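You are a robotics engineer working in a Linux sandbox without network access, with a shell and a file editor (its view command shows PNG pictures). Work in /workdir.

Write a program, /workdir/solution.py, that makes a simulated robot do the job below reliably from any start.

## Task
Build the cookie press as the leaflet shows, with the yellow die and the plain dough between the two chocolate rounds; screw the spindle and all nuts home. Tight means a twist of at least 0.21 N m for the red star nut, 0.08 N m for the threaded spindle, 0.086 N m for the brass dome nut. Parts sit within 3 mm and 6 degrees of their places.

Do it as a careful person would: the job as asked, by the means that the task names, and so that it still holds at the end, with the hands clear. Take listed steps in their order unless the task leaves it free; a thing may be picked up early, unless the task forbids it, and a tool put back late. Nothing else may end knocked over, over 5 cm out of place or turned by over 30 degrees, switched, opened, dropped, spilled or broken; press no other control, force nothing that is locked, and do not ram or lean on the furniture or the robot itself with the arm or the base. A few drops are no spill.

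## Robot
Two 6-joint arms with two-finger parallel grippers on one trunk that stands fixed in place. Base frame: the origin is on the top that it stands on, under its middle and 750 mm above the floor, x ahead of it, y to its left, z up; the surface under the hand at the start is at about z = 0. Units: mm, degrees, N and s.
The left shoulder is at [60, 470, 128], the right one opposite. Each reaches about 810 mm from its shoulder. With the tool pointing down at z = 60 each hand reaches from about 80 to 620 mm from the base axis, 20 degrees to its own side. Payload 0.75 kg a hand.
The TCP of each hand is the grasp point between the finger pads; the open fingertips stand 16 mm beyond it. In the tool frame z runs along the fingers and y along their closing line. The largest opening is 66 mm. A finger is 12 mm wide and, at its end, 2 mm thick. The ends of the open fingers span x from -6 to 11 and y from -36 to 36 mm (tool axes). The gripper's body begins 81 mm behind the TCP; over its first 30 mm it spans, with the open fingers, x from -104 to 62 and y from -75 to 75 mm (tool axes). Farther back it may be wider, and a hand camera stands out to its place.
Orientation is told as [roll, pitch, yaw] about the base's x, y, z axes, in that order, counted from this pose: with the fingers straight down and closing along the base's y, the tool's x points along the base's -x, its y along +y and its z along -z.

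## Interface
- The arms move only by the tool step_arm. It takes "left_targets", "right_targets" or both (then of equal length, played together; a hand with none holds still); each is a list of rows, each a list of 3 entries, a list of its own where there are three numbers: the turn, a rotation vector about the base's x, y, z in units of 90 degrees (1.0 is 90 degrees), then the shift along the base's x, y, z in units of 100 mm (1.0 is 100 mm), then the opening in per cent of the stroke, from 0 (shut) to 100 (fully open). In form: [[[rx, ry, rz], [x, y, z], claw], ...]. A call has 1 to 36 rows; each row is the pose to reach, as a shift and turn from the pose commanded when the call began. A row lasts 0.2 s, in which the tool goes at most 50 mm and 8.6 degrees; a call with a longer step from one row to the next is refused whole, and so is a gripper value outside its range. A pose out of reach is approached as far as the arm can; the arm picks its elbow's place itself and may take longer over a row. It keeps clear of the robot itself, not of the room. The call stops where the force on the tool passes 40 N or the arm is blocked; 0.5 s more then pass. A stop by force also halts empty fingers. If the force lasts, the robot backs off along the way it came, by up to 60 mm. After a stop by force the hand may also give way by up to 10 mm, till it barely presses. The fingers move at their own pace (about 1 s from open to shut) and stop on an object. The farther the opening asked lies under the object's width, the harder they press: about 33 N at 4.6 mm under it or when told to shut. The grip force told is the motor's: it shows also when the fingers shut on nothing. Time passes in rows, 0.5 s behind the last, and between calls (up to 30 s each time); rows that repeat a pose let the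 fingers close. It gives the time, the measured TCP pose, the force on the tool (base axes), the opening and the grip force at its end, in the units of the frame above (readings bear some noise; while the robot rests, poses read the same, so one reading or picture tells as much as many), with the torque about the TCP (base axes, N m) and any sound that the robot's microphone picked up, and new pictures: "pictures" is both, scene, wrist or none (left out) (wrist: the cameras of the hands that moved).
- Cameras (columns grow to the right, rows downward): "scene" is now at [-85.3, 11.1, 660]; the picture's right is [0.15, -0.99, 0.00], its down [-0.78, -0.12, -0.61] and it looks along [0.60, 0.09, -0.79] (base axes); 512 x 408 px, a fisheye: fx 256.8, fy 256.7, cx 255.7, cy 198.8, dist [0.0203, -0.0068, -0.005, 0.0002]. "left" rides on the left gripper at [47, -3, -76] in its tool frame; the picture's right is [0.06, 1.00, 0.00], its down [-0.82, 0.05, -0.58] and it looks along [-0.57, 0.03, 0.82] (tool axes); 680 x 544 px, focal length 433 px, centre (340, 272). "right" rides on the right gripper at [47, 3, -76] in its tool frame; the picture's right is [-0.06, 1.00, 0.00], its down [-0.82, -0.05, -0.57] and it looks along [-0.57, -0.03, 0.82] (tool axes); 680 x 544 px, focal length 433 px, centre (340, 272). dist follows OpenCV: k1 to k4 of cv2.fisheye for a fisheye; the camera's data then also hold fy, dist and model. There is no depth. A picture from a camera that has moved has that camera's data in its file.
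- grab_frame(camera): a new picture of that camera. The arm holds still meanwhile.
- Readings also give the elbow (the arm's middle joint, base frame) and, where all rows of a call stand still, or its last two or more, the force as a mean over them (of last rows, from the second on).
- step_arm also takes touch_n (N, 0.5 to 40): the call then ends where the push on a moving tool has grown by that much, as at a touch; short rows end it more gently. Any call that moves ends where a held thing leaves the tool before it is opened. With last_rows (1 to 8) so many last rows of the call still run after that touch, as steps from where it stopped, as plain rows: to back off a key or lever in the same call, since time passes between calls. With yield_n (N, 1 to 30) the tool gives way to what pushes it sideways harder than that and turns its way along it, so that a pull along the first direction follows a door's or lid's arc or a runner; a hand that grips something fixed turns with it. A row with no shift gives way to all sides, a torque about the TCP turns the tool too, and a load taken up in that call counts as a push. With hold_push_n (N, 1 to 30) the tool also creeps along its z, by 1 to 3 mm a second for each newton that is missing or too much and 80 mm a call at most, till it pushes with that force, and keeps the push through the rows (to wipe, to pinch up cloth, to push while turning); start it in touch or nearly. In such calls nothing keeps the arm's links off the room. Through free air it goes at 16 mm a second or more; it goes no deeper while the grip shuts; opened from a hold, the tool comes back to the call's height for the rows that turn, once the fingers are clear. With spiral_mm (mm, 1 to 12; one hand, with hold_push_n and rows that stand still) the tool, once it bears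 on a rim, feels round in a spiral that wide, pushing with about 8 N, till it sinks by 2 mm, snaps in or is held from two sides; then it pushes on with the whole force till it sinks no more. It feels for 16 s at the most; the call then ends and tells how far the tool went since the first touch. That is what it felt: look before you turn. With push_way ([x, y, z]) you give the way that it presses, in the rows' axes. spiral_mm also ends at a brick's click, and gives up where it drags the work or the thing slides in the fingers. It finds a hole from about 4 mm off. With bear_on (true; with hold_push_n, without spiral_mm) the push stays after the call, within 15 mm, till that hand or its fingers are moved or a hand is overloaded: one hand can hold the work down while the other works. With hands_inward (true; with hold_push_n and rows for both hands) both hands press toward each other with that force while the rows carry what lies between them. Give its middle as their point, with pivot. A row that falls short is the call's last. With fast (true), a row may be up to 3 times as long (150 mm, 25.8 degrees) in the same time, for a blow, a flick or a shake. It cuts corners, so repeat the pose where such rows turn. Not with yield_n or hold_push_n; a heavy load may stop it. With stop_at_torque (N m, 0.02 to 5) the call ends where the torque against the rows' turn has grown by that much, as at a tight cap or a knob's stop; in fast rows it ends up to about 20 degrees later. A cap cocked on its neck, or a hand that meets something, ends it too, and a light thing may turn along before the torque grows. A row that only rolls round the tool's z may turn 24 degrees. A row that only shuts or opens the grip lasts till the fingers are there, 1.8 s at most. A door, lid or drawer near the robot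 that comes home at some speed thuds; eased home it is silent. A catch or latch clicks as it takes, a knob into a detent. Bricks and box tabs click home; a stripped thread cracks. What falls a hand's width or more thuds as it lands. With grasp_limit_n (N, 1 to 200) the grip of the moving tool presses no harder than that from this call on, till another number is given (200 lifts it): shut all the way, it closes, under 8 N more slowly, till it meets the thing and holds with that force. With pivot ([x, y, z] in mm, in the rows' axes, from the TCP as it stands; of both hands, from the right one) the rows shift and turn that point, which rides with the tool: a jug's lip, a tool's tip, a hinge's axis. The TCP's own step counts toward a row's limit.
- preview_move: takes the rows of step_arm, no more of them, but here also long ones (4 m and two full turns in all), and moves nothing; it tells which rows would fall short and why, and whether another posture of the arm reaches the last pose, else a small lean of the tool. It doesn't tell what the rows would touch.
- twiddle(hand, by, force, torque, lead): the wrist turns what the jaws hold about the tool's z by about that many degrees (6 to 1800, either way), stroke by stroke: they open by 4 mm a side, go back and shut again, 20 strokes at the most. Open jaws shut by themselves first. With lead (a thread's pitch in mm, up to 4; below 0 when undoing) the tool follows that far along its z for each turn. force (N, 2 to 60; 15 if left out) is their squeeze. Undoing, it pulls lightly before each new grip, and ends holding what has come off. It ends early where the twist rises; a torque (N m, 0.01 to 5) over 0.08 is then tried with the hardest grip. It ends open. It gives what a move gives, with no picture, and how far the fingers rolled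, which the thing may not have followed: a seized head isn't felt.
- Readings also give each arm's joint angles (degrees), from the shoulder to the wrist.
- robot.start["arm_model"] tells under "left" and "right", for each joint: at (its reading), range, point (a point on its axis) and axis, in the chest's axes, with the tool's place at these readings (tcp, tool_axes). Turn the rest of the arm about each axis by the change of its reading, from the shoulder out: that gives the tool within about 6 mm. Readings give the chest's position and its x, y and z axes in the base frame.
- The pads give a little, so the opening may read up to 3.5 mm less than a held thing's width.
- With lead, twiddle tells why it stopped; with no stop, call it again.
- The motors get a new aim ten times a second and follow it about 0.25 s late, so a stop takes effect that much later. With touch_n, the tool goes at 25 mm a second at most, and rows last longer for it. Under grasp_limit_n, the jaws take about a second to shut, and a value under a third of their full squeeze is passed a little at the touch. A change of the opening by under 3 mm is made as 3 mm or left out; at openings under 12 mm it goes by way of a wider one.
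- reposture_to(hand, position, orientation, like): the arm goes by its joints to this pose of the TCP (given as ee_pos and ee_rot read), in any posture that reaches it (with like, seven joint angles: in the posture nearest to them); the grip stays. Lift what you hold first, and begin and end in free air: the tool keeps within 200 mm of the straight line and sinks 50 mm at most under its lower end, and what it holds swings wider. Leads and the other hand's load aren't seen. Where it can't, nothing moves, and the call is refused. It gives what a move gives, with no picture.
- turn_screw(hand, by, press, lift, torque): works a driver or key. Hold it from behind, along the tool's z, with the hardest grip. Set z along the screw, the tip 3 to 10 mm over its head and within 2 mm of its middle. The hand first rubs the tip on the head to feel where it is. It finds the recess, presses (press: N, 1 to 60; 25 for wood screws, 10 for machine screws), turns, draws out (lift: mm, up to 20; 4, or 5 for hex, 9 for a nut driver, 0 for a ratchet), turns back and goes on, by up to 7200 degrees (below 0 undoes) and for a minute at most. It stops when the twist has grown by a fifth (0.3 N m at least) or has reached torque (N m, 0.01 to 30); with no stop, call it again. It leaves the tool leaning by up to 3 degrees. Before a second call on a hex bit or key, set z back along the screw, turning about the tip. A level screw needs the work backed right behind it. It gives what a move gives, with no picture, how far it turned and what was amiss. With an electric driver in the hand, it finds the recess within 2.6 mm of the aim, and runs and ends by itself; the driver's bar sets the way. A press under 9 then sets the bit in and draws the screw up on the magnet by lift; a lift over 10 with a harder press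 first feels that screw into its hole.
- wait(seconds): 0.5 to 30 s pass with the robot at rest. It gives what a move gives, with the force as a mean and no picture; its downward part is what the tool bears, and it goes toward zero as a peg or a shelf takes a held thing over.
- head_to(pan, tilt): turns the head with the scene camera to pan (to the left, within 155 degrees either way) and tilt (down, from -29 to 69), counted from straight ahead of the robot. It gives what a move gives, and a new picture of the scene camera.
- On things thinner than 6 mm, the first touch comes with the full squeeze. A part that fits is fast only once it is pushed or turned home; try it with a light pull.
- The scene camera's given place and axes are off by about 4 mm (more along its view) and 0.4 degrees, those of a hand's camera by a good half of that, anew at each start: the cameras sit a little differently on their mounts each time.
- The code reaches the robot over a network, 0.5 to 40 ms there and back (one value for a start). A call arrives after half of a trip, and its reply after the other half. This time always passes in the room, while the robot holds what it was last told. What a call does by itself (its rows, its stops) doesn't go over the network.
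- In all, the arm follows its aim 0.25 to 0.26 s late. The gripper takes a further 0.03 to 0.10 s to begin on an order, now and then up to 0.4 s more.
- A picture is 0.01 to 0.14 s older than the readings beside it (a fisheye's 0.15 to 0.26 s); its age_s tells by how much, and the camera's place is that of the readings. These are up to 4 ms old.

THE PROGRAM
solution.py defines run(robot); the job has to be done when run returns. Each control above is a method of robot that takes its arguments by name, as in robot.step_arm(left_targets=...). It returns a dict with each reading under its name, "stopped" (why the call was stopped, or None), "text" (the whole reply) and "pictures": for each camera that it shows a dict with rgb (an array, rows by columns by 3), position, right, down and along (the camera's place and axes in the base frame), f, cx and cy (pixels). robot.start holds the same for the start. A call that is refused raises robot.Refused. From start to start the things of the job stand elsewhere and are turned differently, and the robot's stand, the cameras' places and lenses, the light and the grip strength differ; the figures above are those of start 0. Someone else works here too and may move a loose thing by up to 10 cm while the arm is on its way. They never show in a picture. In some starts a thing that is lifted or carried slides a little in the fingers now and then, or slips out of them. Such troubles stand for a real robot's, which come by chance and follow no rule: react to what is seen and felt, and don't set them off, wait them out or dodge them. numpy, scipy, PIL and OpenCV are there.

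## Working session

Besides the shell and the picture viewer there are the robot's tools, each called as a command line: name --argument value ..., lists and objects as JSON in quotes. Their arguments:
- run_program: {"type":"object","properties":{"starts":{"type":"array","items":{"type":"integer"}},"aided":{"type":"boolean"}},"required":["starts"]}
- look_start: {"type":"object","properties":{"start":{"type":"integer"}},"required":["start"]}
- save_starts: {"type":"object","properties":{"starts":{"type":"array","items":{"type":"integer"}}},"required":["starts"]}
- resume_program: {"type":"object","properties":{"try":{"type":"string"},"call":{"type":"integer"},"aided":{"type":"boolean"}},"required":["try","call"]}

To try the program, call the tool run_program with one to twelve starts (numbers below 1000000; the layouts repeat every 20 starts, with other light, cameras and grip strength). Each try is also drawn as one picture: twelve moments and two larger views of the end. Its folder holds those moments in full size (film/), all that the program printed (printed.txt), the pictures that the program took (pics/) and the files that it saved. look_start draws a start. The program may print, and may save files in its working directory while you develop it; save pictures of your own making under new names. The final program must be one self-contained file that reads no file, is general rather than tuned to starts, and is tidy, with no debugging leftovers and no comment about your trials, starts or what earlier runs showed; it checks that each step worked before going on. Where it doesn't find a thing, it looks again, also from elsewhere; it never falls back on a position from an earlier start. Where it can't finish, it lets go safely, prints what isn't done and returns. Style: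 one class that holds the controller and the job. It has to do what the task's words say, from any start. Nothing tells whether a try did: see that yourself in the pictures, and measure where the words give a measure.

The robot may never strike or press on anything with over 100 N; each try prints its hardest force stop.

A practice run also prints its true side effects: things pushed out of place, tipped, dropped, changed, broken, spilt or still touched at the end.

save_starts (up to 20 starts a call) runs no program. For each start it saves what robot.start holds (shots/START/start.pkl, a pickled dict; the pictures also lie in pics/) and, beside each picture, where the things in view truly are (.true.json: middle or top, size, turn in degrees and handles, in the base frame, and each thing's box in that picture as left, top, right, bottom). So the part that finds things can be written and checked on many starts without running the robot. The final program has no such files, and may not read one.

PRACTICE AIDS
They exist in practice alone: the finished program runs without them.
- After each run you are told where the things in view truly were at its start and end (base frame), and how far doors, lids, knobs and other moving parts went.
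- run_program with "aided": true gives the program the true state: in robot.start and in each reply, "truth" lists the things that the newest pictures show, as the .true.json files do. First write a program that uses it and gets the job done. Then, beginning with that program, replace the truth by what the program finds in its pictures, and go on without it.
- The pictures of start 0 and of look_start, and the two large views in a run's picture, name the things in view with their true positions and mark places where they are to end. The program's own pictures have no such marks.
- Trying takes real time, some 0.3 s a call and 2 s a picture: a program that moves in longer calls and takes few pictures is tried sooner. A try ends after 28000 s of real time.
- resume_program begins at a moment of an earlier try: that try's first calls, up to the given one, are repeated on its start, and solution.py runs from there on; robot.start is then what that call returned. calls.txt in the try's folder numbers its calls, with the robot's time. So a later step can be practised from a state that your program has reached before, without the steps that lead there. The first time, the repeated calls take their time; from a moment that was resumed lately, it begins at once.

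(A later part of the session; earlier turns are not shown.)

```bash
cd /workdir && cat src/10_geom.py src/15_body.py src/20_parts.py src/25_catalogue.py
```

```text
"""Builds the cookie press.

The arms are first calibrated on the leaflet with their hand cameras.  The base
is slid to where both arms reach it.  Then each part is found by its outline,
gripped, measured in the fingers, lined up with its seat by sight, set in by
feel, and looked at again.  Lengths are in mm and angles in degrees; a pose is
a 4 x 4 matrix in the base frame unless its name says otherwise.
"""
from contextlib import suppress
from itertools import combinations, product, takewhile
from types import SimpleNamespace as Record

import cv2
import numpy as np
from scipy import sparse
from scipy.sparse.csgraph import connected_components, dijkstra

# ---------------------------------------------------------------- geometry

X, Y, Z = np.eye(3)
DOWN = np.diag([-1.0, 1.0, -1.0])


def norm(v):
    return np.linalg.norm(v, axis=-1)


def unit(v):
    return v / np.maximum(norm(v), 1e-9)[..., None]


def turn(vector):
    """The rotation matrix of a rotation vector."""
    return cv2.Rodrigues(np.radians(np.asarray(vector, float)))[0]


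def turn_of(matrix):
    """The rotation vector of a rotation matrix or pose."""
    return np.degrees(cv2.Rodrigues(np.ascontiguousarray(matrix[:3, :3]))[0].ravel())


def swing(a, b):
    """The least rotation that takes direction a to direction b."""
    return turn(unit(np.cross(a, b)) * angle(a, b))


def angle(a, b):
    return np.degrees(np.arccos(np.clip(unit(a) @ unit(b), -1, 1)))


def heading(v):
    return np.degrees(np.arctan2(v[1], v[0]))


def wrap(degrees, period=360):
    return (degrees + period / 2) % period - period / 2


def pose(position=(0, 0, 0), rotation=np.eye(3)):
    result = np.eye(4)
    result[:3, :3], result[:3, 3] = rotation, position
    return result


def tool_pose(position, roll=0, pitch=0, yaw=0):
    return pose(position, turn(Z * yaw) @ turn(Y * pitch) @ turn(X * roll) @ DOWN)


def inverse(at):
    return pose(-at[:3, :3].T @ at[:3, 3], at[:3, :3].T)


def carry(at, points):
    return np.asarray(points) @ at[:3, :3].T + at[:3, 3]


def moved(at, shift=(0, 0, 0), rotation=np.eye(3)):
    """A pose shifted, and turned about its own origin, in the outer axes."""
    return pose(at[:3, 3] + shift, rotation @ at[:3, :3])


def offset(at, origin):
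    """The shift and rotation vector that move origin to at."""
    return np.r_[at[:3, 3] - origin[:3, 3], turn_of(at[:3, :3] @ origin[:3, :3].T)]


def stepped(at, step):
    """A pose moved by an offset."""
    return moved(at, step[:3], turn(step[3:]))


def backed(tool, distance):
    return tool @ pose(-Z * distance)


def spun(at, degrees):
    """A pose turned about its own z."""
    return at @ pose(rotation=turn(Z * degrees))


def blend(a, b, share):
    return stepped(a, offset(b, a) * share)


# -------------------------------------------------------------- kinematics

HANDS = ("left", "right")
SIDE = {"left": 1, "right": -1}
SHOULDER = {hand: np.array([60.0, 470.0 * SIDE[hand], 128.0]) for hand in HANDS}
JOINT_AXES = np.array([Z, Y, Y, X, Y, X])
LINKS = np.array([[0, 0, 0], [59.55, 0, 300], [200, 0, 0], [100, 0, 0], [0, 0, 0], [199.7, 0, 0]])
FLANGE = np.array([[0.0, 0, 1], [0, 1, 0], [-1, 0, 0]])
JOINT_LOW = np.array([-150, -60, -56, -168, 14, -168])
JOINT_HIGH = np.array([150, 66, 70, 168, 122, 168])
JOINT_JUMPS = np.array([0.07, 0.09, 0.15, 0, 0, 0])
JOINT_DROOP = np.array([0, 0.16, 0.16, 0.95, 0.65, 0.9])


def chain(hand, joints, shoulder_error=np.zeros(6)):
    """The tool's pose, and a point on and the direction of each joint's axis."""
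    point, rotation, points, axes = SHOULDER[hand] + shoulder_error[:3], turn(shoulder_error[3:]), [], []
    for axis, link, joint in zip(JOINT_AXES, LINKS, joints):
        points.append(point)
        axes.append(rotation @ axis)
        rotation = rotation @ turn(axis * joint)
        point = point + rotation @ link
    return pose(point, rotation @ FLANGE), np.array(points), np.array(axes)


def joints_for(hand, tool):
    """Elbow-up joint angles for a tool pose; a stretched arm if it is too far."""
    wrist = tool[:3, 3] - tool[:3, 2] * LINKS[5, 0] - SHOULDER[hand]
    upper, fore = norm(LINKS[1]), LINKS[2, 0] + LINKS[3, 0]
    crook = np.arctan2(LINKS[1, 0], LINKS[1, 2])
    bend = np.arccos(np.clip((wrist @ wrist - upper ** 2 - fore ** 2) / (2 * upper * fore), -1, 1))
    lean = (np.arctan2(norm(wrist[:2]), wrist[2]) - crook
            - np.arctan2(fore * np.sin(bend), upper + fore * np.cos(bend)))
    arm = [heading(wrist), np.degrees(lean), np.degrees(bend + crook) - 90]
    rest = (turn(Z * arm[0]) @ turn(Y * (arm[1] + arm[2]))).T @ tool[:3, :3] @ FLANGE.T
    return np.r_[arm, np.degrees([np.arctan2(rest[1, 0], -rest[2, 0]), np.arccos(np.clip(rest[0, 0], -1, 1)),
                                  np.arctan2(rest[0, 1], rest[0, 2])])]


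def joint_room(joints):
    """How far the nearest joint is from the end of its usable range."""
    return min((joints - JOINT_LOW).min(), (JOINT_HIGH - joints).min())


def weight_torques(hand, joints):
    """Rough torques (N m) that the arm's own weight puts on its joints."""
    tool, points, axes = chain(hand, joints)
    masses = ((0.8, 0.3 * points[1] + 0.7 * points[2], 2), (0.35, points[2:4].mean(0), 3),
              (0.4, points[3:5].mean(0), 4), (0.75, carry(tool, [-12, 0, -115]), 6))
    torques = np.zeros(6)
    for mass, middle, count in masses:
        lever = middle - points[:count]
        torques[:count] += 0.00981 * mass * (axes[:count, 1] * lever[:, 0] - axes[:count, 0] * lever[:, 1])
    return torques


def friction_play(hand, joints):
    """How far each joint's aim has to lead it before it moves."""
    return [0.24, 0.08, 0.12, 0.08, 0.08, 0.12] + 0.12 * np.abs(weight_torques(hand, joints))


def commanded(hand, joints):
    """The pose to command, friction aside, for the arm to droop to these joint readings."""
    return chain(hand, joints - JOINT_DROOP * weight_torques(hand, joints))[0]


def next_lead(lead, step, play, single):
    """The lead for a step of the joints, be it a single one or a row of a longer move."""
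    if not step.any():
        return np.clip(lead, -play, play)
    if single:
        return np.where(np.abs(step) > 0.03, 0.85 * np.sign(step) * play, np.clip(lead, -0.4 * play, 0.4 * play))
    return np.clip(lead + 12 * step, -0.7 * play, 0.7 * play)


def joint_errors(arm, joints):
    """What the joints truly stand beyond their readings: offsets and sag."""
    return arm.errors[:6] + arm.errors[6:12] * weight_torques(arm.hand, joints)


def true_chain(arm, joints):
    return chain(arm.hand, joints + joint_errors(arm, joints), arm.errors[18:])


def tip_rates(arm, tip):
    """How a point of the tool shifts, and the tool turns, for a degree of each joint."""
    tool, points, axes = true_chain(arm, arm.joints)
    return np.c_[np.radians(np.cross(axes, carry(tool, tip) - points)), axes].T


def wrist_rows(arm, tip, shifts):
    """Joint rows in which the wrist alone shifts a point of the tool in x and y, and turns it about z."""
    return arm.joints + np.pad(shifts @ np.linalg.pinv(tip_rates(arm, tip)[[0, 1, 5], 3:], 0.15).T, ((0, 0), (3, 0)))


def readings_for(arm, tool):
    """The joint readings at which the tool truly has this pose."""
    shoulder = pose(SHOULDER[arm.hand])
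    joints = joints_for(arm.hand, shoulder @ inverse(stepped(shoulder, arm.errors[18:])) @ tool)
    return joints - joint_errors(arm, joints - joint_errors(arm, joints))


def mount_error(arm):
    return pose(arm.errors[12:15], turn(arm.errors[15:18]))


# --------------------------------------------------------------- clearance
# The hand and its load are convex bodies in the tool frame; all else is points.

OPEN = 66.0
FINGER = np.array([*product((-4, 8), (0, 2), [16]), *product((-29, 30), (4, 26), (-45, -56))], float)
FACES = unit(np.array([*(d for d in product((-1, 0, 1), repeat=3) if any(d)),
                       (61, 0, 22), (-61, 0, 25), (0, 61, 24), (0, -61, 24)], float))
HAND_BOXES = (((-20, 20), (-62, 62), (-77, -55)), ((-19, 19), (-75, 75), (-100, -77)),
              ((-110, -38), (-22, 22), (-137, -98)), ((-40, 14), (-25, 25), (-135, -88)),
              ((14, 62), (-13, 13), (-104, -74)), ((-38, 38), (-20, 20), (-235, -135)),
              ((-24, 24), (-38, 38), (-235, -135)))
FOREARM_RADIUS = 38
JOINT_LEVERS = np.array([8.0, 8.0, 6.0, 3.5, 3.5, 1.8])


def finger_corners(opening, sign):
    return (FINGER + Y * opening / 2) * [1, sign, 1]


def hand_pieces(opening):
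    fingers = [finger_corners(opening, 1), finger_corners(opening, -1)]
    return fingers + [np.array(list(product(*box)), float) for box in HAND_BOXES]


def hand_points(opening):
    return np.vstack([np.linspace(a, b, 12) for piece in hand_pieces(opening) for a, b in combinations(piece, 2)])


def hand_body(opening, load=None):
    """The hand at this opening, with the points of what it holds."""
    bodies = hand_pieces(opening) + ([] if load is None else [load])
    return Record(limits=np.array([(body @ FACES.T).max(0) for body in bodies], np.float32),
                  corners=np.vstack(bodies))


def hand_gap(body, tool, points, enough=25.0):
    """The least distance of the points from the hand, counted up to `enough`."""
    local = carry(inverse(tool), points)
    local = local[((local > body.corners.min(0) - enough) & (local < body.corners.max(0) + enough)).all(1)]
    heights = (FACES @ local.T).astype(np.float32)
    return (heights - body.limits[:, :, None]).max(1).min(initial=enough)


def arm_gap(arm, body, joints, points, enough=25.0):
    """The least distance of hand and forearm from the points and the table."""
    tool, knots, _ = true_chain(arm, joints)
    run, local = knots[4] - knots[2], points[points[:, 2] > knots[4, 2] - FOREARM_RADIUS - enough] - knots[2]
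    forearm = norm(local - np.outer(np.clip(local @ run / (run @ run), 0, 1), run)).min(initial=1e3)
    return min(hand_gap(body, tool, points, enough), forearm - FOREARM_RADIUS, carry(tool, body.corners)[:, 2].min())


def grid(xs, ys, zs):
    return np.array(list(product(xs, ys, zs)), float)


def robot_points():
    """The mast, which leans back, and the arms' pedestals."""
    mast = grid((-40, 0, 42), (-42, -21, 0, 21, 42), range(0, 76, 15))
    pole = grid((20, 52), (-20, 0, 20), range(75, 520, 18))
    pole[:, 0] -= pole[:, 2] / 3
    ring = grid(range(-105, 106, 21), range(-105, 106, 21), (10, 45, 80))
    ring = ring[np.abs(norm(ring[:, :2]) - 95) < 14]
    return np.vstack([mast, pole] + [ring + SHOULDER[hand] * [1, 1, 0] for hand in HANDS])


def route(arm, body, goal, points, margin, dice):
    """Joint stations that lead to goal clear of the points (a lazy roadmap), or None."""
    ends = np.array([arm.joints, goal])
    nodes = list(ends)
    shifts = [(share, Z * rise) for share in (0, 1) for rise in (30, 60, 100, 150, 200)]
    shifts += zip(np.clip(dice.uniform(-0.3, 1.3, 150), 0, 1), dice.normal(Z * 70, 70, (150, 3)))
    for share, shift in shifts:
        tool = moved(true_chain(arm, ends[0] + share * (goal - ends[0]))[0], shift)
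        nodes.append(np.clip(readings_for(arm, tool), JOINT_LOW, JOINT_HIGH))
    end_gaps = np.array([arm_gap(arm, body, joints, points) for joints in ends])

    def clear(joints):
        needed = (0.8 * end_gaps - 0.5 + 0.008 * margin * norm((joints - ends) * JOINT_LEVERS)).min()
        return arm_gap(arm, body, joints, points) > min(margin, needed)

    nodes = np.array(nodes[:2] + [joints for joints in nodes[2:] if clear(joints)])
    lengths, checked = norm((nodes[:, None] - nodes) * JOINT_LEVERS) + 40, set()
    for _ in range(600):
        onward = dijkstra(lengths, indices=1, return_predecessors=True)[1]
        if onward[0] < 0:
            break
        way = [0]
        while way[-1] != 1:
            way.append(onward[way[-1]])
        for a, b in zip(way, way[1:]):
            between = np.linspace(nodes[a], nodes[b], int(lengths[a, b] / 7))[1:-1]
            if (a, b) not in checked and not all(map(clear, dice.permutation(between))):
                lengths[a, b] = lengths[b, a] = 0
                break
            checked.add((a, b))
        else:
            return nodes[way[1:]]
    return None


# ------------------------------------------------------------------- parts
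# A part's origin is the middle of its underside, and its z is up as fitted.

PROPPED = 25  # about the tilt of a part that lies on the edge of the board or the mat


def solid(outline, bottom, top, x=0.0, holes=(), rounding=(0.8, 0.8), crests=()):
    """An upright cylinder (a radius) or convex prism (corners); holes are (x, y, radius), crests a thread's heights."""
    return Record(outline=outline, bottom=bottom, top=top, centre=np.array([x, 0.0]),
                  holes=holes, rounding=rounding, crests=crests, round=np.isscalar(outline))


def oblong(length, width):
    return np.array([[1, 1], [-1, 1], [-1, -1], [1, -1]]) * [length / 2, width / 2]


def circle(radius, count, phase=0.0):
    angles = np.radians(phase) + np.arange(count) * 2 * np.pi / count
    return radius * np.c_[np.cos(angles), np.sin(angles)]


def bore(radius):
    return [(0.0, 0.0, radius)]


def at_height(points, z):
    return np.c_[points, np.broadcast_to(z, len(points))]


def sides(corners):
    """The start, run and outward normal of each side of a polygon."""
    run = np.roll(corners, -1, 0) - corners
    return corners, run, unit(run[:, ::-1] * [1, -1])


def edge_table(solids, spacing):
    """Points along all edges: place, the two faces' normals and the edge's rounding."""
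    rows = []

    def add(points, first, second, rounding):
        rows.append(np.c_[points, first + 0 * points, second + 0 * points, np.full(len(points), rounding)])

    for s in solids:
        rims = []
        for x, y, radius, outward in ([(*s.centre, s.outline, 1)] if s.round else []) + [(*h, -1) for h in s.holes]:
            ring = circle(1, max(12, int(2 * np.pi * radius / spacing)))
            rims.append((ring * radius + [x, y], ring * outward))
        if not s.round:
            corners, runs, normals = sides(s.outline)
            heights = np.arange(s.bottom + s.rounding[0] + spacing / 2, s.top - s.rounding[1], spacing)
            for corner, run, normal, before in zip(corners, runs, normals, np.roll(normals, 1, 0)):
                shares = np.linspace(0, 1, int(norm(run) / spacing) + 2)[1:-1, None]
                rims.append((corner + shares * run, normal + 0 * shares))
                add(np.r_[corner, 0] + np.outer(heights, Z), np.r_[normal, 0], np.r_[before, 0], s.rounding[1])
        for points, normals in rims:
            add(at_height(points, s.bottom), at_height(normals, 0), -Z, s.rounding[0])
            add(at_height(points, s.top), at_height(normals, 0), Z, s.rounding[1])
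            for z in s.crests:
                add(at_height(points, z), unit(at_height(normals, 0.3)), unit(at_height(normals, -0.3)), 0)
    return np.vstack(rows)


def flank_table(solids, spacing):
    """Points along the axes of all cylinders, with their radii."""
    return np.array([[*s.centre, z, s.outline] for s in solids if s.round
                     for z in np.arange(s.bottom + s.rounding[0] + spacing / 2, s.top - s.rounding[1], spacing)]
                    ).reshape(-1, 4)


def shape(colour, solids, spacing=3.0, repeat=0, clarity=0.85, tilts=(0, 90), reversible=False, painted=np.inf):
    """A kind of thing.

    repeat is the turn about its z after which it is the same again (0 if it is round), clarity
    the evidence that good pictures give of it, and tilts are those at which it rests on the level.
    A reversible thing is the same upside down.  It has its colour up to the height `painted`.
    """
    edges, flanks = edge_table(solids, spacing), flank_table(solids, spacing)
    skin = [edges[:, :3]] + [at_height(circle(r, max(6, int(r))) + [x, y], z) for x, y, z, r in flanks[::2]]
    skin = np.vstack(skin)
    height, radius = skin[:, 2].max(), norm(skin[:, :2]).max()
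    propped = [abs(tilt - PROPPED) for tilt in tilts if tilt % 180 == 0 and max(height, radius) < 40]
    return Record(solids=solids, edges=edges, flanks=flanks, skin=skin, height=height, radius=radius, tall=height > 60,
                  colour=colour, repeat=repeat, clarity=clarity, tilts=tilts, propped=propped, reversible=reversible,
                  painted=painted)


POST_X, POST_TOP, COLLAR_TOP = 64.0, 202.0, 52.0
PEG = grid((-4, 4), (-4, 4), range(0, 35, 6))  # what a spacer is kept on


def post(x):
    return [solid(9, 14, COLLAR_TOP, x, rounding=(0, 0.6)), solid(5, COLLAR_TOP, 174, x, rounding=(0, 1)),
            solid(4, 174, POST_TOP, x, rounding=(0, 1.5))]


def plate(width, thickness, holes=()):
    return solid(oblong(158, width), 0, thickness, rounding=(0.2, 0.2),
                 holes=[*holes, (POST_X, 0, 5.8), (-POST_X, 0, 5.8)])


FORMS = {
    "base": shape("teal", [solid(oblong(180, 115), 0, 14, rounding=(2.5, 2.5)), *post(POST_X), *post(-POST_X),
                           solid(33.2, 14, 16.3, holes=bore(31), rounding=(0, 0.8))],
                  repeat=180, tilts=[0], painted=COLLAR_TOP),
    "cradle": shape("teal", [plate(58, 10, bore(23.5))], repeat=180, tilts=[0]),
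    "bridge": shape("teal", [plate(32, 14), solid(12.9, 14, 20, holes=bore(7), rounding=(0, 1.2))],
                    repeat=180, tilts=[0, 180]),
    "cup": shape("brass", [solid(22.5, 0, 13, holes=bore(18)), solid(28, 9, 30, holes=bore(23.9), rounding=(1.5, 1.5))],
                 tilts=[0, 90, 180]),
    "hand grip": shape("black", [solid(29, 0, 12, holes=bore(23.5), rounding=(2, 2)), solid(11, 0, 12, holes=bore(4.8))],
                       2.5, clarity=0.75, reversible=True),
    "yellow die": shape("yellow", [solid(22.5, 0, 9, holes=at_height(circle(10.8, 6), 3.9), rounding=(0.6, 0.6))],
                        repeat=60, reversible=True),
    "red die": shape("red", [solid(22.5, 0, 9)]),
    "blue die": shape("blue", [solid(22.5, 0, 9)]),
    "dish": shape("steel", [solid(29, 0, 16, holes=bore(26.7), rounding=(3, 0.8)), solid(26.7, 0, 2.5, rounding=(0, 0))],
                  tilts=[0, 90, 180]),
    "chocolate dough": shape("brown", [solid(18, 0, 22, rounding=(2.4, 2.4))], reversible=True),
    "plain dough": shape("cream", [solid(18, 0, 22, rounding=(2.4, 2.4))], reversible=True),
    "star nut": shape("red", [solid(circle(16.3, 6), 3, 17, holes=bore(4.4), rounding=(0.3, 0.3)),
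                              solid(9, 0, 3, holes=bore(4.4), rounding=(0.3, 0))], 2, repeat=60, tilts=[0, 90, 180]),
    "piston": shape("white", [solid(19, 0, 10.5, rounding=(1.3, 1.3)), solid(7, 10.5, 26, rounding=(0, 1.2))], 2.5,
                    tilts=[0, 90, 128]),
    "dome nut": shape("brass", [solid(12.5, 0, 16, rounding=(0, 0)), solid(11.7, 12, 22, rounding=(0, 6.5))],
                      2, tilts=[0, 90, 180]),
    "spacer": shape("steel", [solid(9, 0, 110, holes=bore(5.7), rounding=(1, 1))], 2.5, clarity=0.8, reversible=True),
    "barrel": shape("clear", [solid(22.5, 0, 80, holes=bore(19.8), rounding=(0.3, 0.3))], clarity=0.72, reversible=True),
    "holder": shape("wood", [solid(14, 0, 24, holes=bore(7.3), rounding=(0, 1.5))], 2, clarity=0.72, tilts=[0]),
    "spindle": shape("steel", [solid(5.6, 0, 48, rounding=(1.5, 0), crests=np.arange(5.4, 46, 4)),
                               solid(circle(14.6, 8, 22.5), 48, 63, rounding=(0.5, 0.5)),
                               solid(4, 63, 86, rounding=(0, 1))], 2, repeat=45, clarity=0.5, tilts=[0, 80.5, 93, 70]),
}


def grasps(width, floor, ceiling=0, force=200, step=15, spot=(0, 0), reach=8):
    """How a part is held: its width there, the fingertips' height on it from above or from below, and the squeeze.

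    There is one for a wide and one for a narrow opening of the fingers.  step is the turn between
    the ways to hold it, spot is where it is held, and reach how much deeper it is taken from the side.
    """
    return [Record(width=width, opening=min(width + gap, OPEN), floor=floor, ceiling=ceiling, force=force,
                   soft=force < 7, step=step, spot=spot, reach=reach) for gap in (14, 7)]


# A part is fitted with its first kind of grasp; the others serve to set it aside or to turn it over.
GRASPS = {
    "base": grasps(18, 37), "dish": grasps(58, 8, 11), "yellow die": grasps(45, 4.8), "cup": grasps(56, 15, 19),
    "cradle": grasps(58, 1.8, step=180, spot=(8, 0)) + grasps(5.5, 1.8, step=180, spot=(0, 26)),
    "barrel": grasps(45, 55, force=15) + grasps(45, 32, force=15),
    "chocolate dough": grasps(36, 11, force=3.5), "plain dough": grasps(36, 11, force=3.5),
    "piston": grasps(14, 13) + grasps(38, 1.8, 10), "spacer": grasps(18, 88, reach=3) + grasps(18, 50, reach=3),
    "bridge": grasps(32, 2.5, step=180) + grasps(26, 15.2) + grasps(32, 2.5, 10, step=180, spot=(24, 0)),
    "star nut": grasps(28, 5, 12, step=60), "spindle": grasps(27, 49, step=45) + grasps(11, 26, reach=1),
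    "hand grip": grasps(58, 2), "dome nut": grasps(25, 3, 9)}


def seating(part, onto, height, entry, x=0.0, fall=0.0, bite=3.5, play=6.0, thread=None):
    """A part's place on another.

    It enters `entry` above that place, has to be felt going in by `bite`, and is let go `fall`
    above its place, where the hand can go no deeper.  Seen within `play` of its axis, it is
    in its guide.  thread is a screw's pitch and the twist that is tight.
    """
    return Record(part=part, onto=onto, place=pose((x, 0, height)), entry=entry, fall=fall, bite=bite, play=play,
                  thread=thread)


LEAFLET = (
    seating("dish", "base", 14, 2.5, bite=-2, play=3.2), seating("cradle", "base", COLLAR_TOP, 150, fall=39),
    seating("yellow die", "cup", 13, 17, fall=13, bite=1.9), seating("cup", "cradle", 0, 10), seating("barrel", "cup", 22, 8),
    seating("chocolate dough 1", "barrel", 0, 80, fall=74), seating("plain dough", "barrel", 22, 58, fall=52),
    seating("chocolate dough 2", "barrel", 44, 36, fall=30), seating("piston", "barrel", 66, 14, fall=2),
    seating("spacer 1", "base", 62, 140, POST_X), seating("spacer 2", "base", 62, 140, -POST_X),
    seating("bridge", "base", 172, 30),
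    seating("star nut 1", "base", 186, 16, POST_X, thread=(1.25, 0.21)),
    seating("star nut 2", "base", 186, 16, -POST_X, thread=(1.25, 0.21)),
    seating("spindle", "bridge", -4.5, 24.5, thread=(4, 0.08)), seating("hand grip", "spindle", 63, 23),
    seating("dome nut", "spindle", 75.5, 11, bite=1, thread=(1.25, 0.086)))
FOOTING, TABLE = seating("base", None, 0, 0), seating(None, None, 0, 0)
STAND = seating("spindle", "holder", 0, 24)


def grip_pose(hold, pitch, pad=3.0):
    """The tool's pose in the frame of the part that it grips; pad is the part's place across the fingers."""
    lean = np.radians(abs(pitch))
    depth = 3 + hold.reach * np.sin(lean) ** 2
    margin = depth * abs(np.cos(lean)) + 6 * np.sin(lean)
    height = hold.floor + margin if abs(pitch) <= 90 else hold.ceiling - margin
    return tool_pose((*hold.spot, height), pitch=pitch) @ pose((-pad, 0, depth - 16))
```

```bash
cd /workdir && cat src/30_vision.py src/35_search.py
```

```text
# ------------------------------------------------------------------ vision

# Ranges of hue (degrees), saturation and value (per cent).
COLOURS = {"teal": ((160, 202), (18, 100), (10, 120)), "red": ((-15, 16), (42, 100), (15, 120)),
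           "blue": ((202, 245), (35, 100), (15, 120)), "yellow": ((36, 60), (45, 100), (35, 120)),
           "brass": ((32, 68), (40, 100), (12, 120)), "cream": ((35, 62), (20, 50), (36, 120)),
           "brown": ((5, 40), (26, 70), (5, 48)), "wood": ((20, 40), (28, 68), (25, 120)),
           "white": ((-60, 300), (0, 17), (45, 120)), "black": ((-60, 300), (0, 32), (0, 44)),
           "steel": ((-60, 300), (0, 55), (22, 120)), "clear": ((-60, 300), (0, 100), (0, 120)),
           "board or mat": ((15, 170), (14, 100), (12, 120)), "cloth": ((35, 170), (56, 100), (10, 120))}


def project(view, points):
    local = (points - view.camera[:3, 3]) @ view.camera[:3, :3]
    return local[..., :2] / np.maximum(local[..., 2:], 1.0) * view.focal + view.centre


def rays(view, pixels):
    return at_height((pixels - view.centre) / view.focal, 1) @ view.camera[:3, :3].T


def sample(image, pixels):
    """Bilinear values at a two-dimensional array of pixels; zero outside."""
    return cv2.remap(image, pixels.astype(np.float32), None, cv2.INTER_LINEAR)


def pixels_of(image, pixels):
    return image[tuple(pixels.round().astype(int).T[::-1])]


def hidden(solids, eye, points):
    """Which points are behind the solids, as seen from eye (all in the solids' frame)."""
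    ray = eye - points
    length = norm(ray)
    ray = ray / length[:, None] + 1e-9
    flat = (ray[:, :2] ** 2).sum(1)

    def through(centre, radius):
        start = points[:, :2] - centre
        middle = -(start * ray[:, :2]).sum(1) / flat
        half = np.sqrt(np.maximum(middle ** 2 - ((start ** 2).sum(1) - radius ** 2) / flat, 0))
        return middle - half, middle + half

    result = np.zeros(len(points), bool)
    for s in solids:
        if s.round:
            enter, leave = through(s.centre, s.outline)
        else:
            corners, _, normals = sides(s.outline)
            rate = ray[:, :2] @ normals.T
            cross = ((corners * normals).sum(1) - points[:, :2] @ normals.T) / rate
            enter, leave = np.where(rate < 0, cross, -1e9).max(1), np.where(rate > 0, cross, 1e9).min(1)
        low, high = (s.bottom - points[:, 2]) / ray[:, 2], (s.top - points[:, 2]) / ray[:, 2]
        enter = np.maximum(np.maximum(enter, np.minimum(low, high)), 1.0 + max(s.rounding))
        leave = np.minimum(np.minimum(leave, np.maximum(low, high)), length)
        inside = leave > enter
        for x, y, radius in s.holes:
            first, last = through([x, y], radius + 0.3)
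            inside &= (first > enter) | (last < leave)
        result |= inside
    return result


def contour(form, eye):
    """Points, tangents and outward directions of the edges that face eye, and which are outline."""
    place, first, second, rounding = np.split(form.edges, [3, 6, 9], 1)
    sight = eye - place
    facing = ((first * sight).sum(1) > 0).astype(int) + ((second * sight).sum(1) > 0)
    shows = (facing == 1) | (facing == 2) & (rounding[:, 0] < 4)
    place, first, second, rounding, sight, outline = (
        a[shows] for a in (place, first, second, rounding, sight, facing == 1))
    tangent, between = unit(np.cross(first, second)), first + second
    outward = unit(np.cross(tangent, sight))
    outward *= np.sign((outward * between).sum(1))[:, None]
    core = place - rounding * between / (1 + (first * second).sum(1))[:, None]
    points = core + rounding * np.where(outline[:, None], outward, unit(between))
    parts = [(points, tangent, outward, outline)]
    flanks = form.flanks[norm(eye[:2] - form.flanks[:, :2]) > form.flanks[:, 3] + 1]
    sight = eye[:2] - flanks[:, :2]
    for sign in (1, -1):
        bearing = np.arctan2(sight[:, 1], sight[:, 0]) + sign * np.arccos(flanks[:, 3] / norm(sight))
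        outward = at_height(np.c_[np.cos(bearing), np.sin(bearing)], 0)
        parts.append((flanks[:, :3] + flanks[:, 3:] * outward, Z + 0 * outward, outward, np.ones(len(flanks), bool)))
    return [np.concatenate(column) for column in zip(*parts)]


def uncovered(eye, points, others, through="clear"):
    """Which points no other thing hides from eye, bar those of the colour that it sees through."""
    seen = np.ones(len(points), bool)
    middle = points.mean(0)
    spread = norm(points - middle).max()
    for form, at in others:
        gap = norm(np.cross(middle_of(form, at) - eye, unit(middle - eye)))
        if form.colour != through and gap < spread + np.hypot(form.radius, form.height / 2):
            back = inverse(at)
            seen &= ~hidden(form.solids, carry(back, eye), carry(back, points))
    return seen


def in_sight(view, points, others):
    """Which points lie in the picture, clear of the fingers and of other things."""
    return (sample(view.free, project(view, points)[None])[0] > 0) & uncovered(view.camera[:3, 3], points, others)


def visible_edges(view, form, at, others=()):
    eye = carry(inverse(at), view.camera[:3, 3])
    points, tangent, outward, outline = contour(form, eye)
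    if form.colour != "clear":
        bare = ~hidden(form.solids, eye, points)
        points, tangent, outward, outline = points[bare], tangent[bare], outward[bare], outline[bare]
    seen = in_sight(view, carry(at, points), others)
    pixels, ahead, aside = (project(view, carry(at, p[seen])) for p in (points, points + tangent, points + outward))
    normal = unit(ahead - pixels)[:, ::-1] * [1, -1]
    normal *= np.where(((aside - pixels) * normal).sum(1) < 0, -1, 1)[:, None]
    return Record(points=carry(at, points[seen]), pixels=pixels, normal=normal, outline=outline[seen],
                  weight=norm(ahead - pixels) / np.maximum(norm(aside - pixels), 1e-6), share=seen.mean())


def edge_profiles(view, edges, reach, clear):
    """Edge strength (0 to 1) across each edge point, at half-pixel steps within reach."""
    steps = np.arange(-reach - 3, reach + 3.1, 0.5)
    across = edges.pixels[:, None] + edges.normal[:, None] * steps[:, None]
    along = edges.normal[:, None, ::-1] * [1, -1]
    values = np.mean([sample(view.lab, across + along * k) for k in ((-4, -2, 0, 2, 4) if clear else (-1.5, 0, 1.5))], 0)
    sharp = values[:, 8:-4] - values[:, 4:-8] - 0.2 * (values[:, 12:] - values[:, :-12])
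    strength = norm(sharp) / 100
    return steps[6:-6], strength / (strength + (2.0 if clear else 5.0))


def covariance(slack, axes=np.eye(3), lever=np.zeros(3)):
    """The covariance of an offset at a lever's end, with these standard deviations along and about the axes."""
    both = np.kron(np.eye(2), axes)
    both[:3, 3:] = np.radians(np.cross(axes.T, lever)).T
    return slack if np.ndim(slack) == 2 else both @ np.diag(np.square(slack)) @ both.T


def fit(views, form, at, prior, slack, others=(), reaches=(7, 4, 3, 2, 2)):
    """The pose near `at` whose edges lie on those in the pictures.

    slack tells how far the pose may stray from prior: a standard deviation for
    each part of offset(), or their covariance.
    """
    stiffness = np.linalg.inv(covariance(slack))
    for reach in reaches:
        matrix, pull = stiffness.copy(), -stiffness @ offset(at, prior)
        for view in views:
            edges = visible_edges(view, form, at, others)
            if len(edges.points) < 6:
                continue
            steps, strength = edge_profiles(view, edges, reach + 1, form.colour == "clear")
            before, here, after = strength[:, :-2], strength[:, 1:-1], strength[:, 2:]
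            merit = here ** 2 * ((here >= before) & (here >= after)) * np.exp(-(steps[1:-1] / reach) ** 2)
            pick = np.arange(len(merit)), merit.argmax(1)
            curve = np.minimum((before + after - 2 * here)[pick], -1e-6)
            miss = steps[1:-1][pick[1]] + 0.25 * (before - after)[pick] / curve
            local = carry(inverse(view.camera), edges.points)
            rate = np.c_[edges.normal, -(edges.normal * local[:, :2]).sum(1) / local[:, 2]]
            rate = rate * view.focal / local[:, 2:] @ view.camera[:3, :3].T
            rate = np.c_[rate, np.radians(np.cross(edges.points - at[:3, 3], rate))]
            weight = merit[pick] * edges.weight * np.where(edges.outline, 1.0, 0.4) / (0.8 * reach) ** 2
            matrix += rate.T @ (rate * weight[:, None])
            pull += rate.T @ (miss * weight)
        at = stepped(at, np.linalg.solve(matrix, pull))
    return at


def evidence(views, form, at, others=()):
    """How well (0 to 1) the pictures show this form's edges and colour at this pose."""
    found, expected, tinted, rim = 0.0, 15.0, 2.0, 4.0
    for view in views:
        edges = visible_edges(view, form, at, others)
        if len(edges.points) < 6:
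            continue
        steps, strength = edge_profiles(view, edges, 1.5, form.colour == "clear")
        grain = pixels_of(view.grain, edges.pixels + edges.normal * steps[strength.argmax(1), None]) / 100
        doubled = (edges.normal @ [1, 1j]) ** 2
        aligned = np.clip((grain[:, 0] * doubled.real + grain[:, 1] * doubled.imag - 0.4) / 0.4, 0, 1)
        weight = edges.weight * np.where(edges.outline, 1.0, 0.5)
        found += weight @ (aligned * np.minimum(strength.max(1) / 0.6, 1))
        expected += weight.sum()
        bare = edges.outline & uncovered(view.camera[:3, 3], edges.points, others, None)
        bare &= carry(inverse(at), edges.points)[:, 2] < form.painted
        inside = (edges.pixels - 2.5 * edges.normal)[bare]
        tinted += has_colour(pixels_of(view.hsv, inside), form.colour).sum()
        rim += len(inside)
    return found / expected * min(1, tinted / rim / 0.45)


def ribbing(views, form, at, others):
    """How plainly (0 to 1) the pictures show the stripes of a form's thread, if it has one."""
    core, plainness = form.solids[0], [0.0]
    if not len(core.crests):
        return 1.0
    heights = np.arange(core.crests[0], core.crests[-1], 0.5)
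    wave = np.exp(2j * np.pi * heights / (core.crests[1] - core.crests[0]))
    for view, aside in product(views, (-25, 0, 25)):
        eye = carry(inverse(at), view.camera[:3, 3])
        line = turn(Z * aside) @ unit(eye * [1, 1, 0]) * core.outline + np.outer(heights, Z)
        seen = ~hidden(form.solids, eye, line) & in_sight(view, carry(at, line), others)
        if seen.sum() > 30:
            light = sample(view.lab, project(view, carry(at, line[seen]))[None])[0, :, 0] / 100
            plainness.append(3 * abs(np.mean((light - light.mean()) * wave[seen])) / (light.std() + 2))
    return min(max(plainness), 1)


def has_colour(hsv, colour):
    low, high = ((np.transpose(COLOURS[colour]) + [60, 0, 0]) // [2, 1, 1]).astype(np.uint8)
    return ((hsv >= low) & (hsv <= high)).all(-1)


def orient(view):
    """Gives a view its true camera pose and the mask of what the fingers leave free."""
    view.tool = true_chain(view.arm, view.joints)[0]
    view.camera = view.tool @ mount_error(view.arm) @ view.mount
    free = np.ones(view.rgb.shape[:2], np.uint8)
    for sign in (1, -1):
        corners = project(view, carry(view.tool, finger_corners(view.width, sign)))
        cv2.fillConvexPoly(free, cv2.convexHull(corners.astype(np.int32)), 0)
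    view.free = cv2.erode(free, np.ones((13, 13)), borderValue=0)
    return view


def develop(view):
    """Turns a view's picture into its colours, the grain of its edges and their strength by direction."""
    rgb, view.rgb = (view.rgb / (255 * view.arm.cast)).astype(np.float32), None
    lab = cv2.cvtColor(rgb, cv2.COLOR_RGB2Lab)
    hsv = cv2.cvtColor(cv2.GaussianBlur(rgb, (0, 0), 0.8), cv2.COLOR_RGB2HSV)
    smooth = cv2.GaussianBlur(lab, (0, 0), 0.8)
    slope = cv2.Scharr(smooth, -1, 1, 0, scale=1 / 16) + 1j * cv2.Scharr(smooth, -1, 0, 1, scale=1 / 16)
    doubled = (slope ** 2).sum(2)
    tensor = cv2.GaussianBlur(np.dstack([doubled.real, doubled.imag, np.abs(doubled)]), (0, 0), 1.0)
    grain, contrast = tensor[..., :2] / (tensor[..., 2:] + 1e-6), tensor[::2, ::2, 2:]
    ridges = np.clip((grain[::2, ::2] @ circle(1, 8).T - 0.3) / 0.5, 0, 1) * contrast / (contrast + 9)
    view.hsv = np.dstack([(hsv[..., 0] + 60) % 360 / 2, 100 * hsv[..., 1:]]).astype(np.uint8)
    view.lab, view.grain = (100 * lab).astype(np.int16), (100 * grain).astype(np.int8)
    view.ridges = (255 * ridges).astype(np.uint8)
    return view


def hide(view, form, at):
    """Masks out of a view what a thing covers."""
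    if form.colour != "clear":
        pixels = grid(range(0, view.free.shape[0], 4), range(0, view.free.shape[1], 4), [0])[:, 1::-1]
        eye, back = view.camera[:3, 3], inverse(at)
        covered = hidden(form.solids, carry(back, eye), carry(back, eye + 500 * rays(view, pixels)))
        bare = np.ones_like(view.free)
        bare[::4, ::4] = ~covered.reshape(bare[::4, ::4].shape)
        view.free = view.free * cv2.erode(bare, np.ones((13, 13)))


def colour_cast(views):
    """A camera's tint, given that most of the room is grey or white."""
    pixels = np.vstack([view.rgb[::8, ::8][view.free[::8, ::8] > 0] for view in views]).astype(float)
    pixels = pixels[(pixels.min(1) > 40) & (pixels.max(1) < 250)]
    return np.median(pixels / pixels.mean(1)[:, None], 0)


# ------------------------------------------------------------------ search

SUPPORTS = (0.0, 10.0)
TILE = 48
TILE_OFFSETS = grid(range(-26, 27, 2), range(-26, 27, 2), (-5, 0, 5))


def middle_of(form, at):
    return carry(at, Z * form.height / 2)


def lowest(form, at):
    return carry(at, form.skin)[:, 2].min()


def overlaps(form, at, others):
    """Whether a thing at this pose would reach into another."""
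    core = carry(at, np.vstack([form.skin[::5] * 0.8 + Z * form.height * 0.1, Z * form.height / 2]))
    for other, place in others:
        if norm(middle_of(other, place) - core[-1]) < 9:
            return True
        local = carry(inverse(place), core)
        for s in other.solids:
            flat = local[(local[:, 2] > s.bottom + 1) & (local[:, 2] < s.top - 1), :2] - s.centre
            if s.round:
                inside = norm(flat) < s.outline - 1
            else:
                corners, _, normals = sides(s.outline)
                inside = (flat @ normals.T < (corners * normals).sum(1) - 1).all(1)
            for x, y, radius in s.holes:
                inside &= norm(flat - [x, y]) > radius + 1
            if inside.any():
                return True
    return False


def best_views(views, form, at, count):
    """The views that show most of a thing from nearest."""
    points = carry(at, form.skin[::max(1, len(form.skin) // 40)])
    shares = np.array([sample(view.free, project(view, points)[None]).mean() for view in views])
    worth = shares ** 2 / [max(norm(view.camera[:3, 3] - points.mean(0)), 150) for view in views]
    return [views[index] for index in np.argsort(-worth)[:count] if shares[index] > 0.35]


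def resting_turns(form, tilt):
    """Rotations, spaced finely enough for matching, of a thing that lies at this tilt."""
    def spaced(span, lever):
        return np.linspace(0, span, max(1, int(np.ceil(span * lever / 400))), endpoint=False)

    lever = np.hypot(form.height / 2, form.radius / 2) * abs(np.sin(np.radians(tilt))) * 1.1
    spins = [90] if 45 < tilt < 135 else spaced(form.repeat, form.radius)
    return [turn(Z * way) @ turn(Y * tilt) @ turn(Z * spin) for way in spaced(360, lever) for spin in spins]


def matches(views, form, tiles, rotations):
    """For each tile and rotation, the best place for the form's outline, best first."""
    windows, hits = {}, []
    for view in views:
        tint = cv2.dilate(has_colour(view.hsv[::2, ::2], form.colour).astype(np.uint8), np.ones((5, 5)))
        ridges = cv2.blur(cv2.dilate(view.ridges * tint[..., None], np.ones((3, 3))), (3, 3))
        windows[id(view)] = np.pad(ridges.transpose(2, 0, 1), ((0, 0), (60, 60), (60, 60))), tint
    for tile in tiles:
        chosen = best_views(views, form, pose(tile), 3)
        patch = tile + TILE_OFFSETS[::7] * max(1, form.radius / 30) + Z * min(form.height / 2, 12)
        tinted = [sample(windows[id(view)][1], project(view, patch)[None] / 2).mean() for view in chosen]
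        if len(chosen) < min(2, len(views)) or np.mean(tinted) < 0.06:
            continue
        for rotation in rotations:
            at = pose(tile - rotation @ Z * form.height / 2, rotation)
            at = moved(at, Z * (tile[2] + 5 - lowest(form, at)))
            total, count = 0.0, 20
            for view in chosen:
                edges = visible_edges(view, form, at)
                use = np.flatnonzero(edges.weight > 0.3)
                use = use[::1 + len(use) // 110]
                if len(use) < 6:
                    continue
                anchor = np.median(edges.points, 0)
                shifts = (project(view, anchor + TILE_OFFSETS) - project(view, anchor)) / 2
                half = int(min(np.abs(shifts).max() + 1, 60))
                column, row = (edges.pixels[use] / 2).round().astype(int).T + 60 - half
                way = np.round(np.arctan2(*edges.normal[use].T[::-1]) * 8 / np.pi).astype(int) % 8
                stack = np.lib.stride_tricks.sliding_window_view(windows[id(view)][0], (2 * half + 1,) * 2, (1, 2))
                total += sample(stack[way, row, column].sum(0, np.uint16), shifts[None] + half)[0] / 255
                count += len(use)
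            if count > 20:
                hits.append((total.max() / count, moved(at, TILE_OFFSETS[total.argmax()])))
    return sorted(hits, key=lambda hit: -hit[0])


def laid(form, place, way, tilt):
    """The pose of a thing that rests with its middle over a place, its top tilted toward a heading."""
    at = spun(pose(place, turn(Z * way) @ turn(Y * tilt)), 90 * (0 < tilt < 180)) @ pose(-Z * form.height / 2)
    return moved(at, Z * (place[2] - lowest(form, at)))


def resting_tilt(form, at):
    """The tilt nearest to a thing's at which it can rest on the level."""
    return min(form.tilts, key=lambda tilt: abs(tilt - angle(at[:3, 2], Z)))


def at_rest(views, form, at, others):
    """The evidence for and the pose of a loose thing that lies near `at`; it is level unless seen to lean."""
    views = best_views(views, form, at, 5)
    leaning = fit(views, form, at, at, [5, 5, 3, 8, 8, 8], others)
    tilt, depth = resting_tilt(form, leaning), lowest(form, leaning)
    place = np.r_[middle_of(form, leaning)[:2], min(SUPPORTS, key=lambda height: abs(height - depth))]
    level = laid(form, place, heading(leaning[:3, 2] if 0 < tilt < 180 else leaning[:3, 0]), tilt)
    level = fit(views, form, level, level, [5, 5, 0.7, 0.05, 0.05, 8], others)
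    scores = evidence(views, form, level, others), evidence(views, form, leaning, others) * (depth > -4)
    score, at = (scores[1], leaning) if scores[1] > scores[0] + 0.05 else (scores[0], level)
    return score * (0.3 + 0.7 * ribbing(views, form, at, others)), at


def candidates(views, form, tiles, tilt, others, possible):
    """Evidence and pose of the likeliest possible places of a form on these tiles."""
    picked = []
    for _, at in matches(views, form, tiles, resting_turns(form, tilt)):
        near = sum(norm(middle_of(form, at) - middle_of(form, place)) < 12 for place in picked)
        if len(picked) < 6 and near < 2 and possible(at):
            picked.append(at)
    found = [at_rest(views, form, at, others) for at in picked]
    return [hit for hit in found if possible(hit[1])]


def polish(views, form, at, near, far, others, dice, tries=16):
    """The evidence for and the pose of a thing expected at `at`.

    It is fitted within the slack `near`; fits from random starts within `far`
    take its place only if they are clearly better.
    """
    best = fit(views, form, at, at, near, others)
    score = evidence(views, form, best, others)
    bar = score + 0.07
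    for step in dice.multivariate_normal(np.zeros(6), covariance(far), tries):
        start = stepped(at, step)
        place = fit(views, form, start, start, far, others, reaches=(16, 10, 6, 4, 3, 2, 2))
        found = evidence(views, form, place, others)
        if found > bar:
            best, score, bar = place, found, found
    return score, best


def leaflet_points(spots, dice):
    """Points all over the leaflet, which is the plane that holds most of the spots."""
    spots = spots[(spots[:, 2] > 30) & (spots[:, 0] < 720)]
    trios = spots[dice.integers(len(spots), size=(100, 3))]
    normals = unit(np.cross(trios[:, 1] - trios[:, 0], trios[:, 2] - trios[:, 0]) + 1e-6)
    close = np.abs(spots @ normals.T - (trios[:, 0] * normals).sum(1)) < 4
    spots = spots[close[:, close.sum(0).argmax()]]
    plane = np.linalg.lstsq(at_height(spots[:, 1:], 1), spots[:, 0], rcond=None)[0]
    points = grid([0], np.arange(spots[:, 1].min() - 30, spots[:, 1].max() + 40, 12), range(0, 310, 12))
    points[:, 0] = at_height(points[:, 1:], 1) @ plane
    return points


def coloured_points(views, colour, height):
    """The points at this height that have this colour in nearly all views; an oblong gets its hidden corners."""
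    points = grid(range(150, 620, 7), range(-640, 760, 7), [height]).reshape(-1, 200, 3)
    votes = sum(sample(np.dstack([view.free, view.free * has_colour(view.hsv, colour)]), project(view, points))
                for view in views)
    mask = ((votes[..., 0] > 1) & (votes[..., 1] > 0.8 * votes[..., 0])).astype(np.uint8)
    for patch in cv2.findContours(mask, cv2.RETR_EXTERNAL, cv2.CHAIN_APPROX_SIMPLE)[0]:
        corners = cv2.boxPoints(cv2.minAreaRect(patch))
        if cv2.contourArea(cv2.convexHull(patch)) > 0.88 * cv2.contourArea(corners):
            cv2.fillConvexPoly(mask, corners.round().astype(np.int32), 1)
    return points[mask > 0]
```

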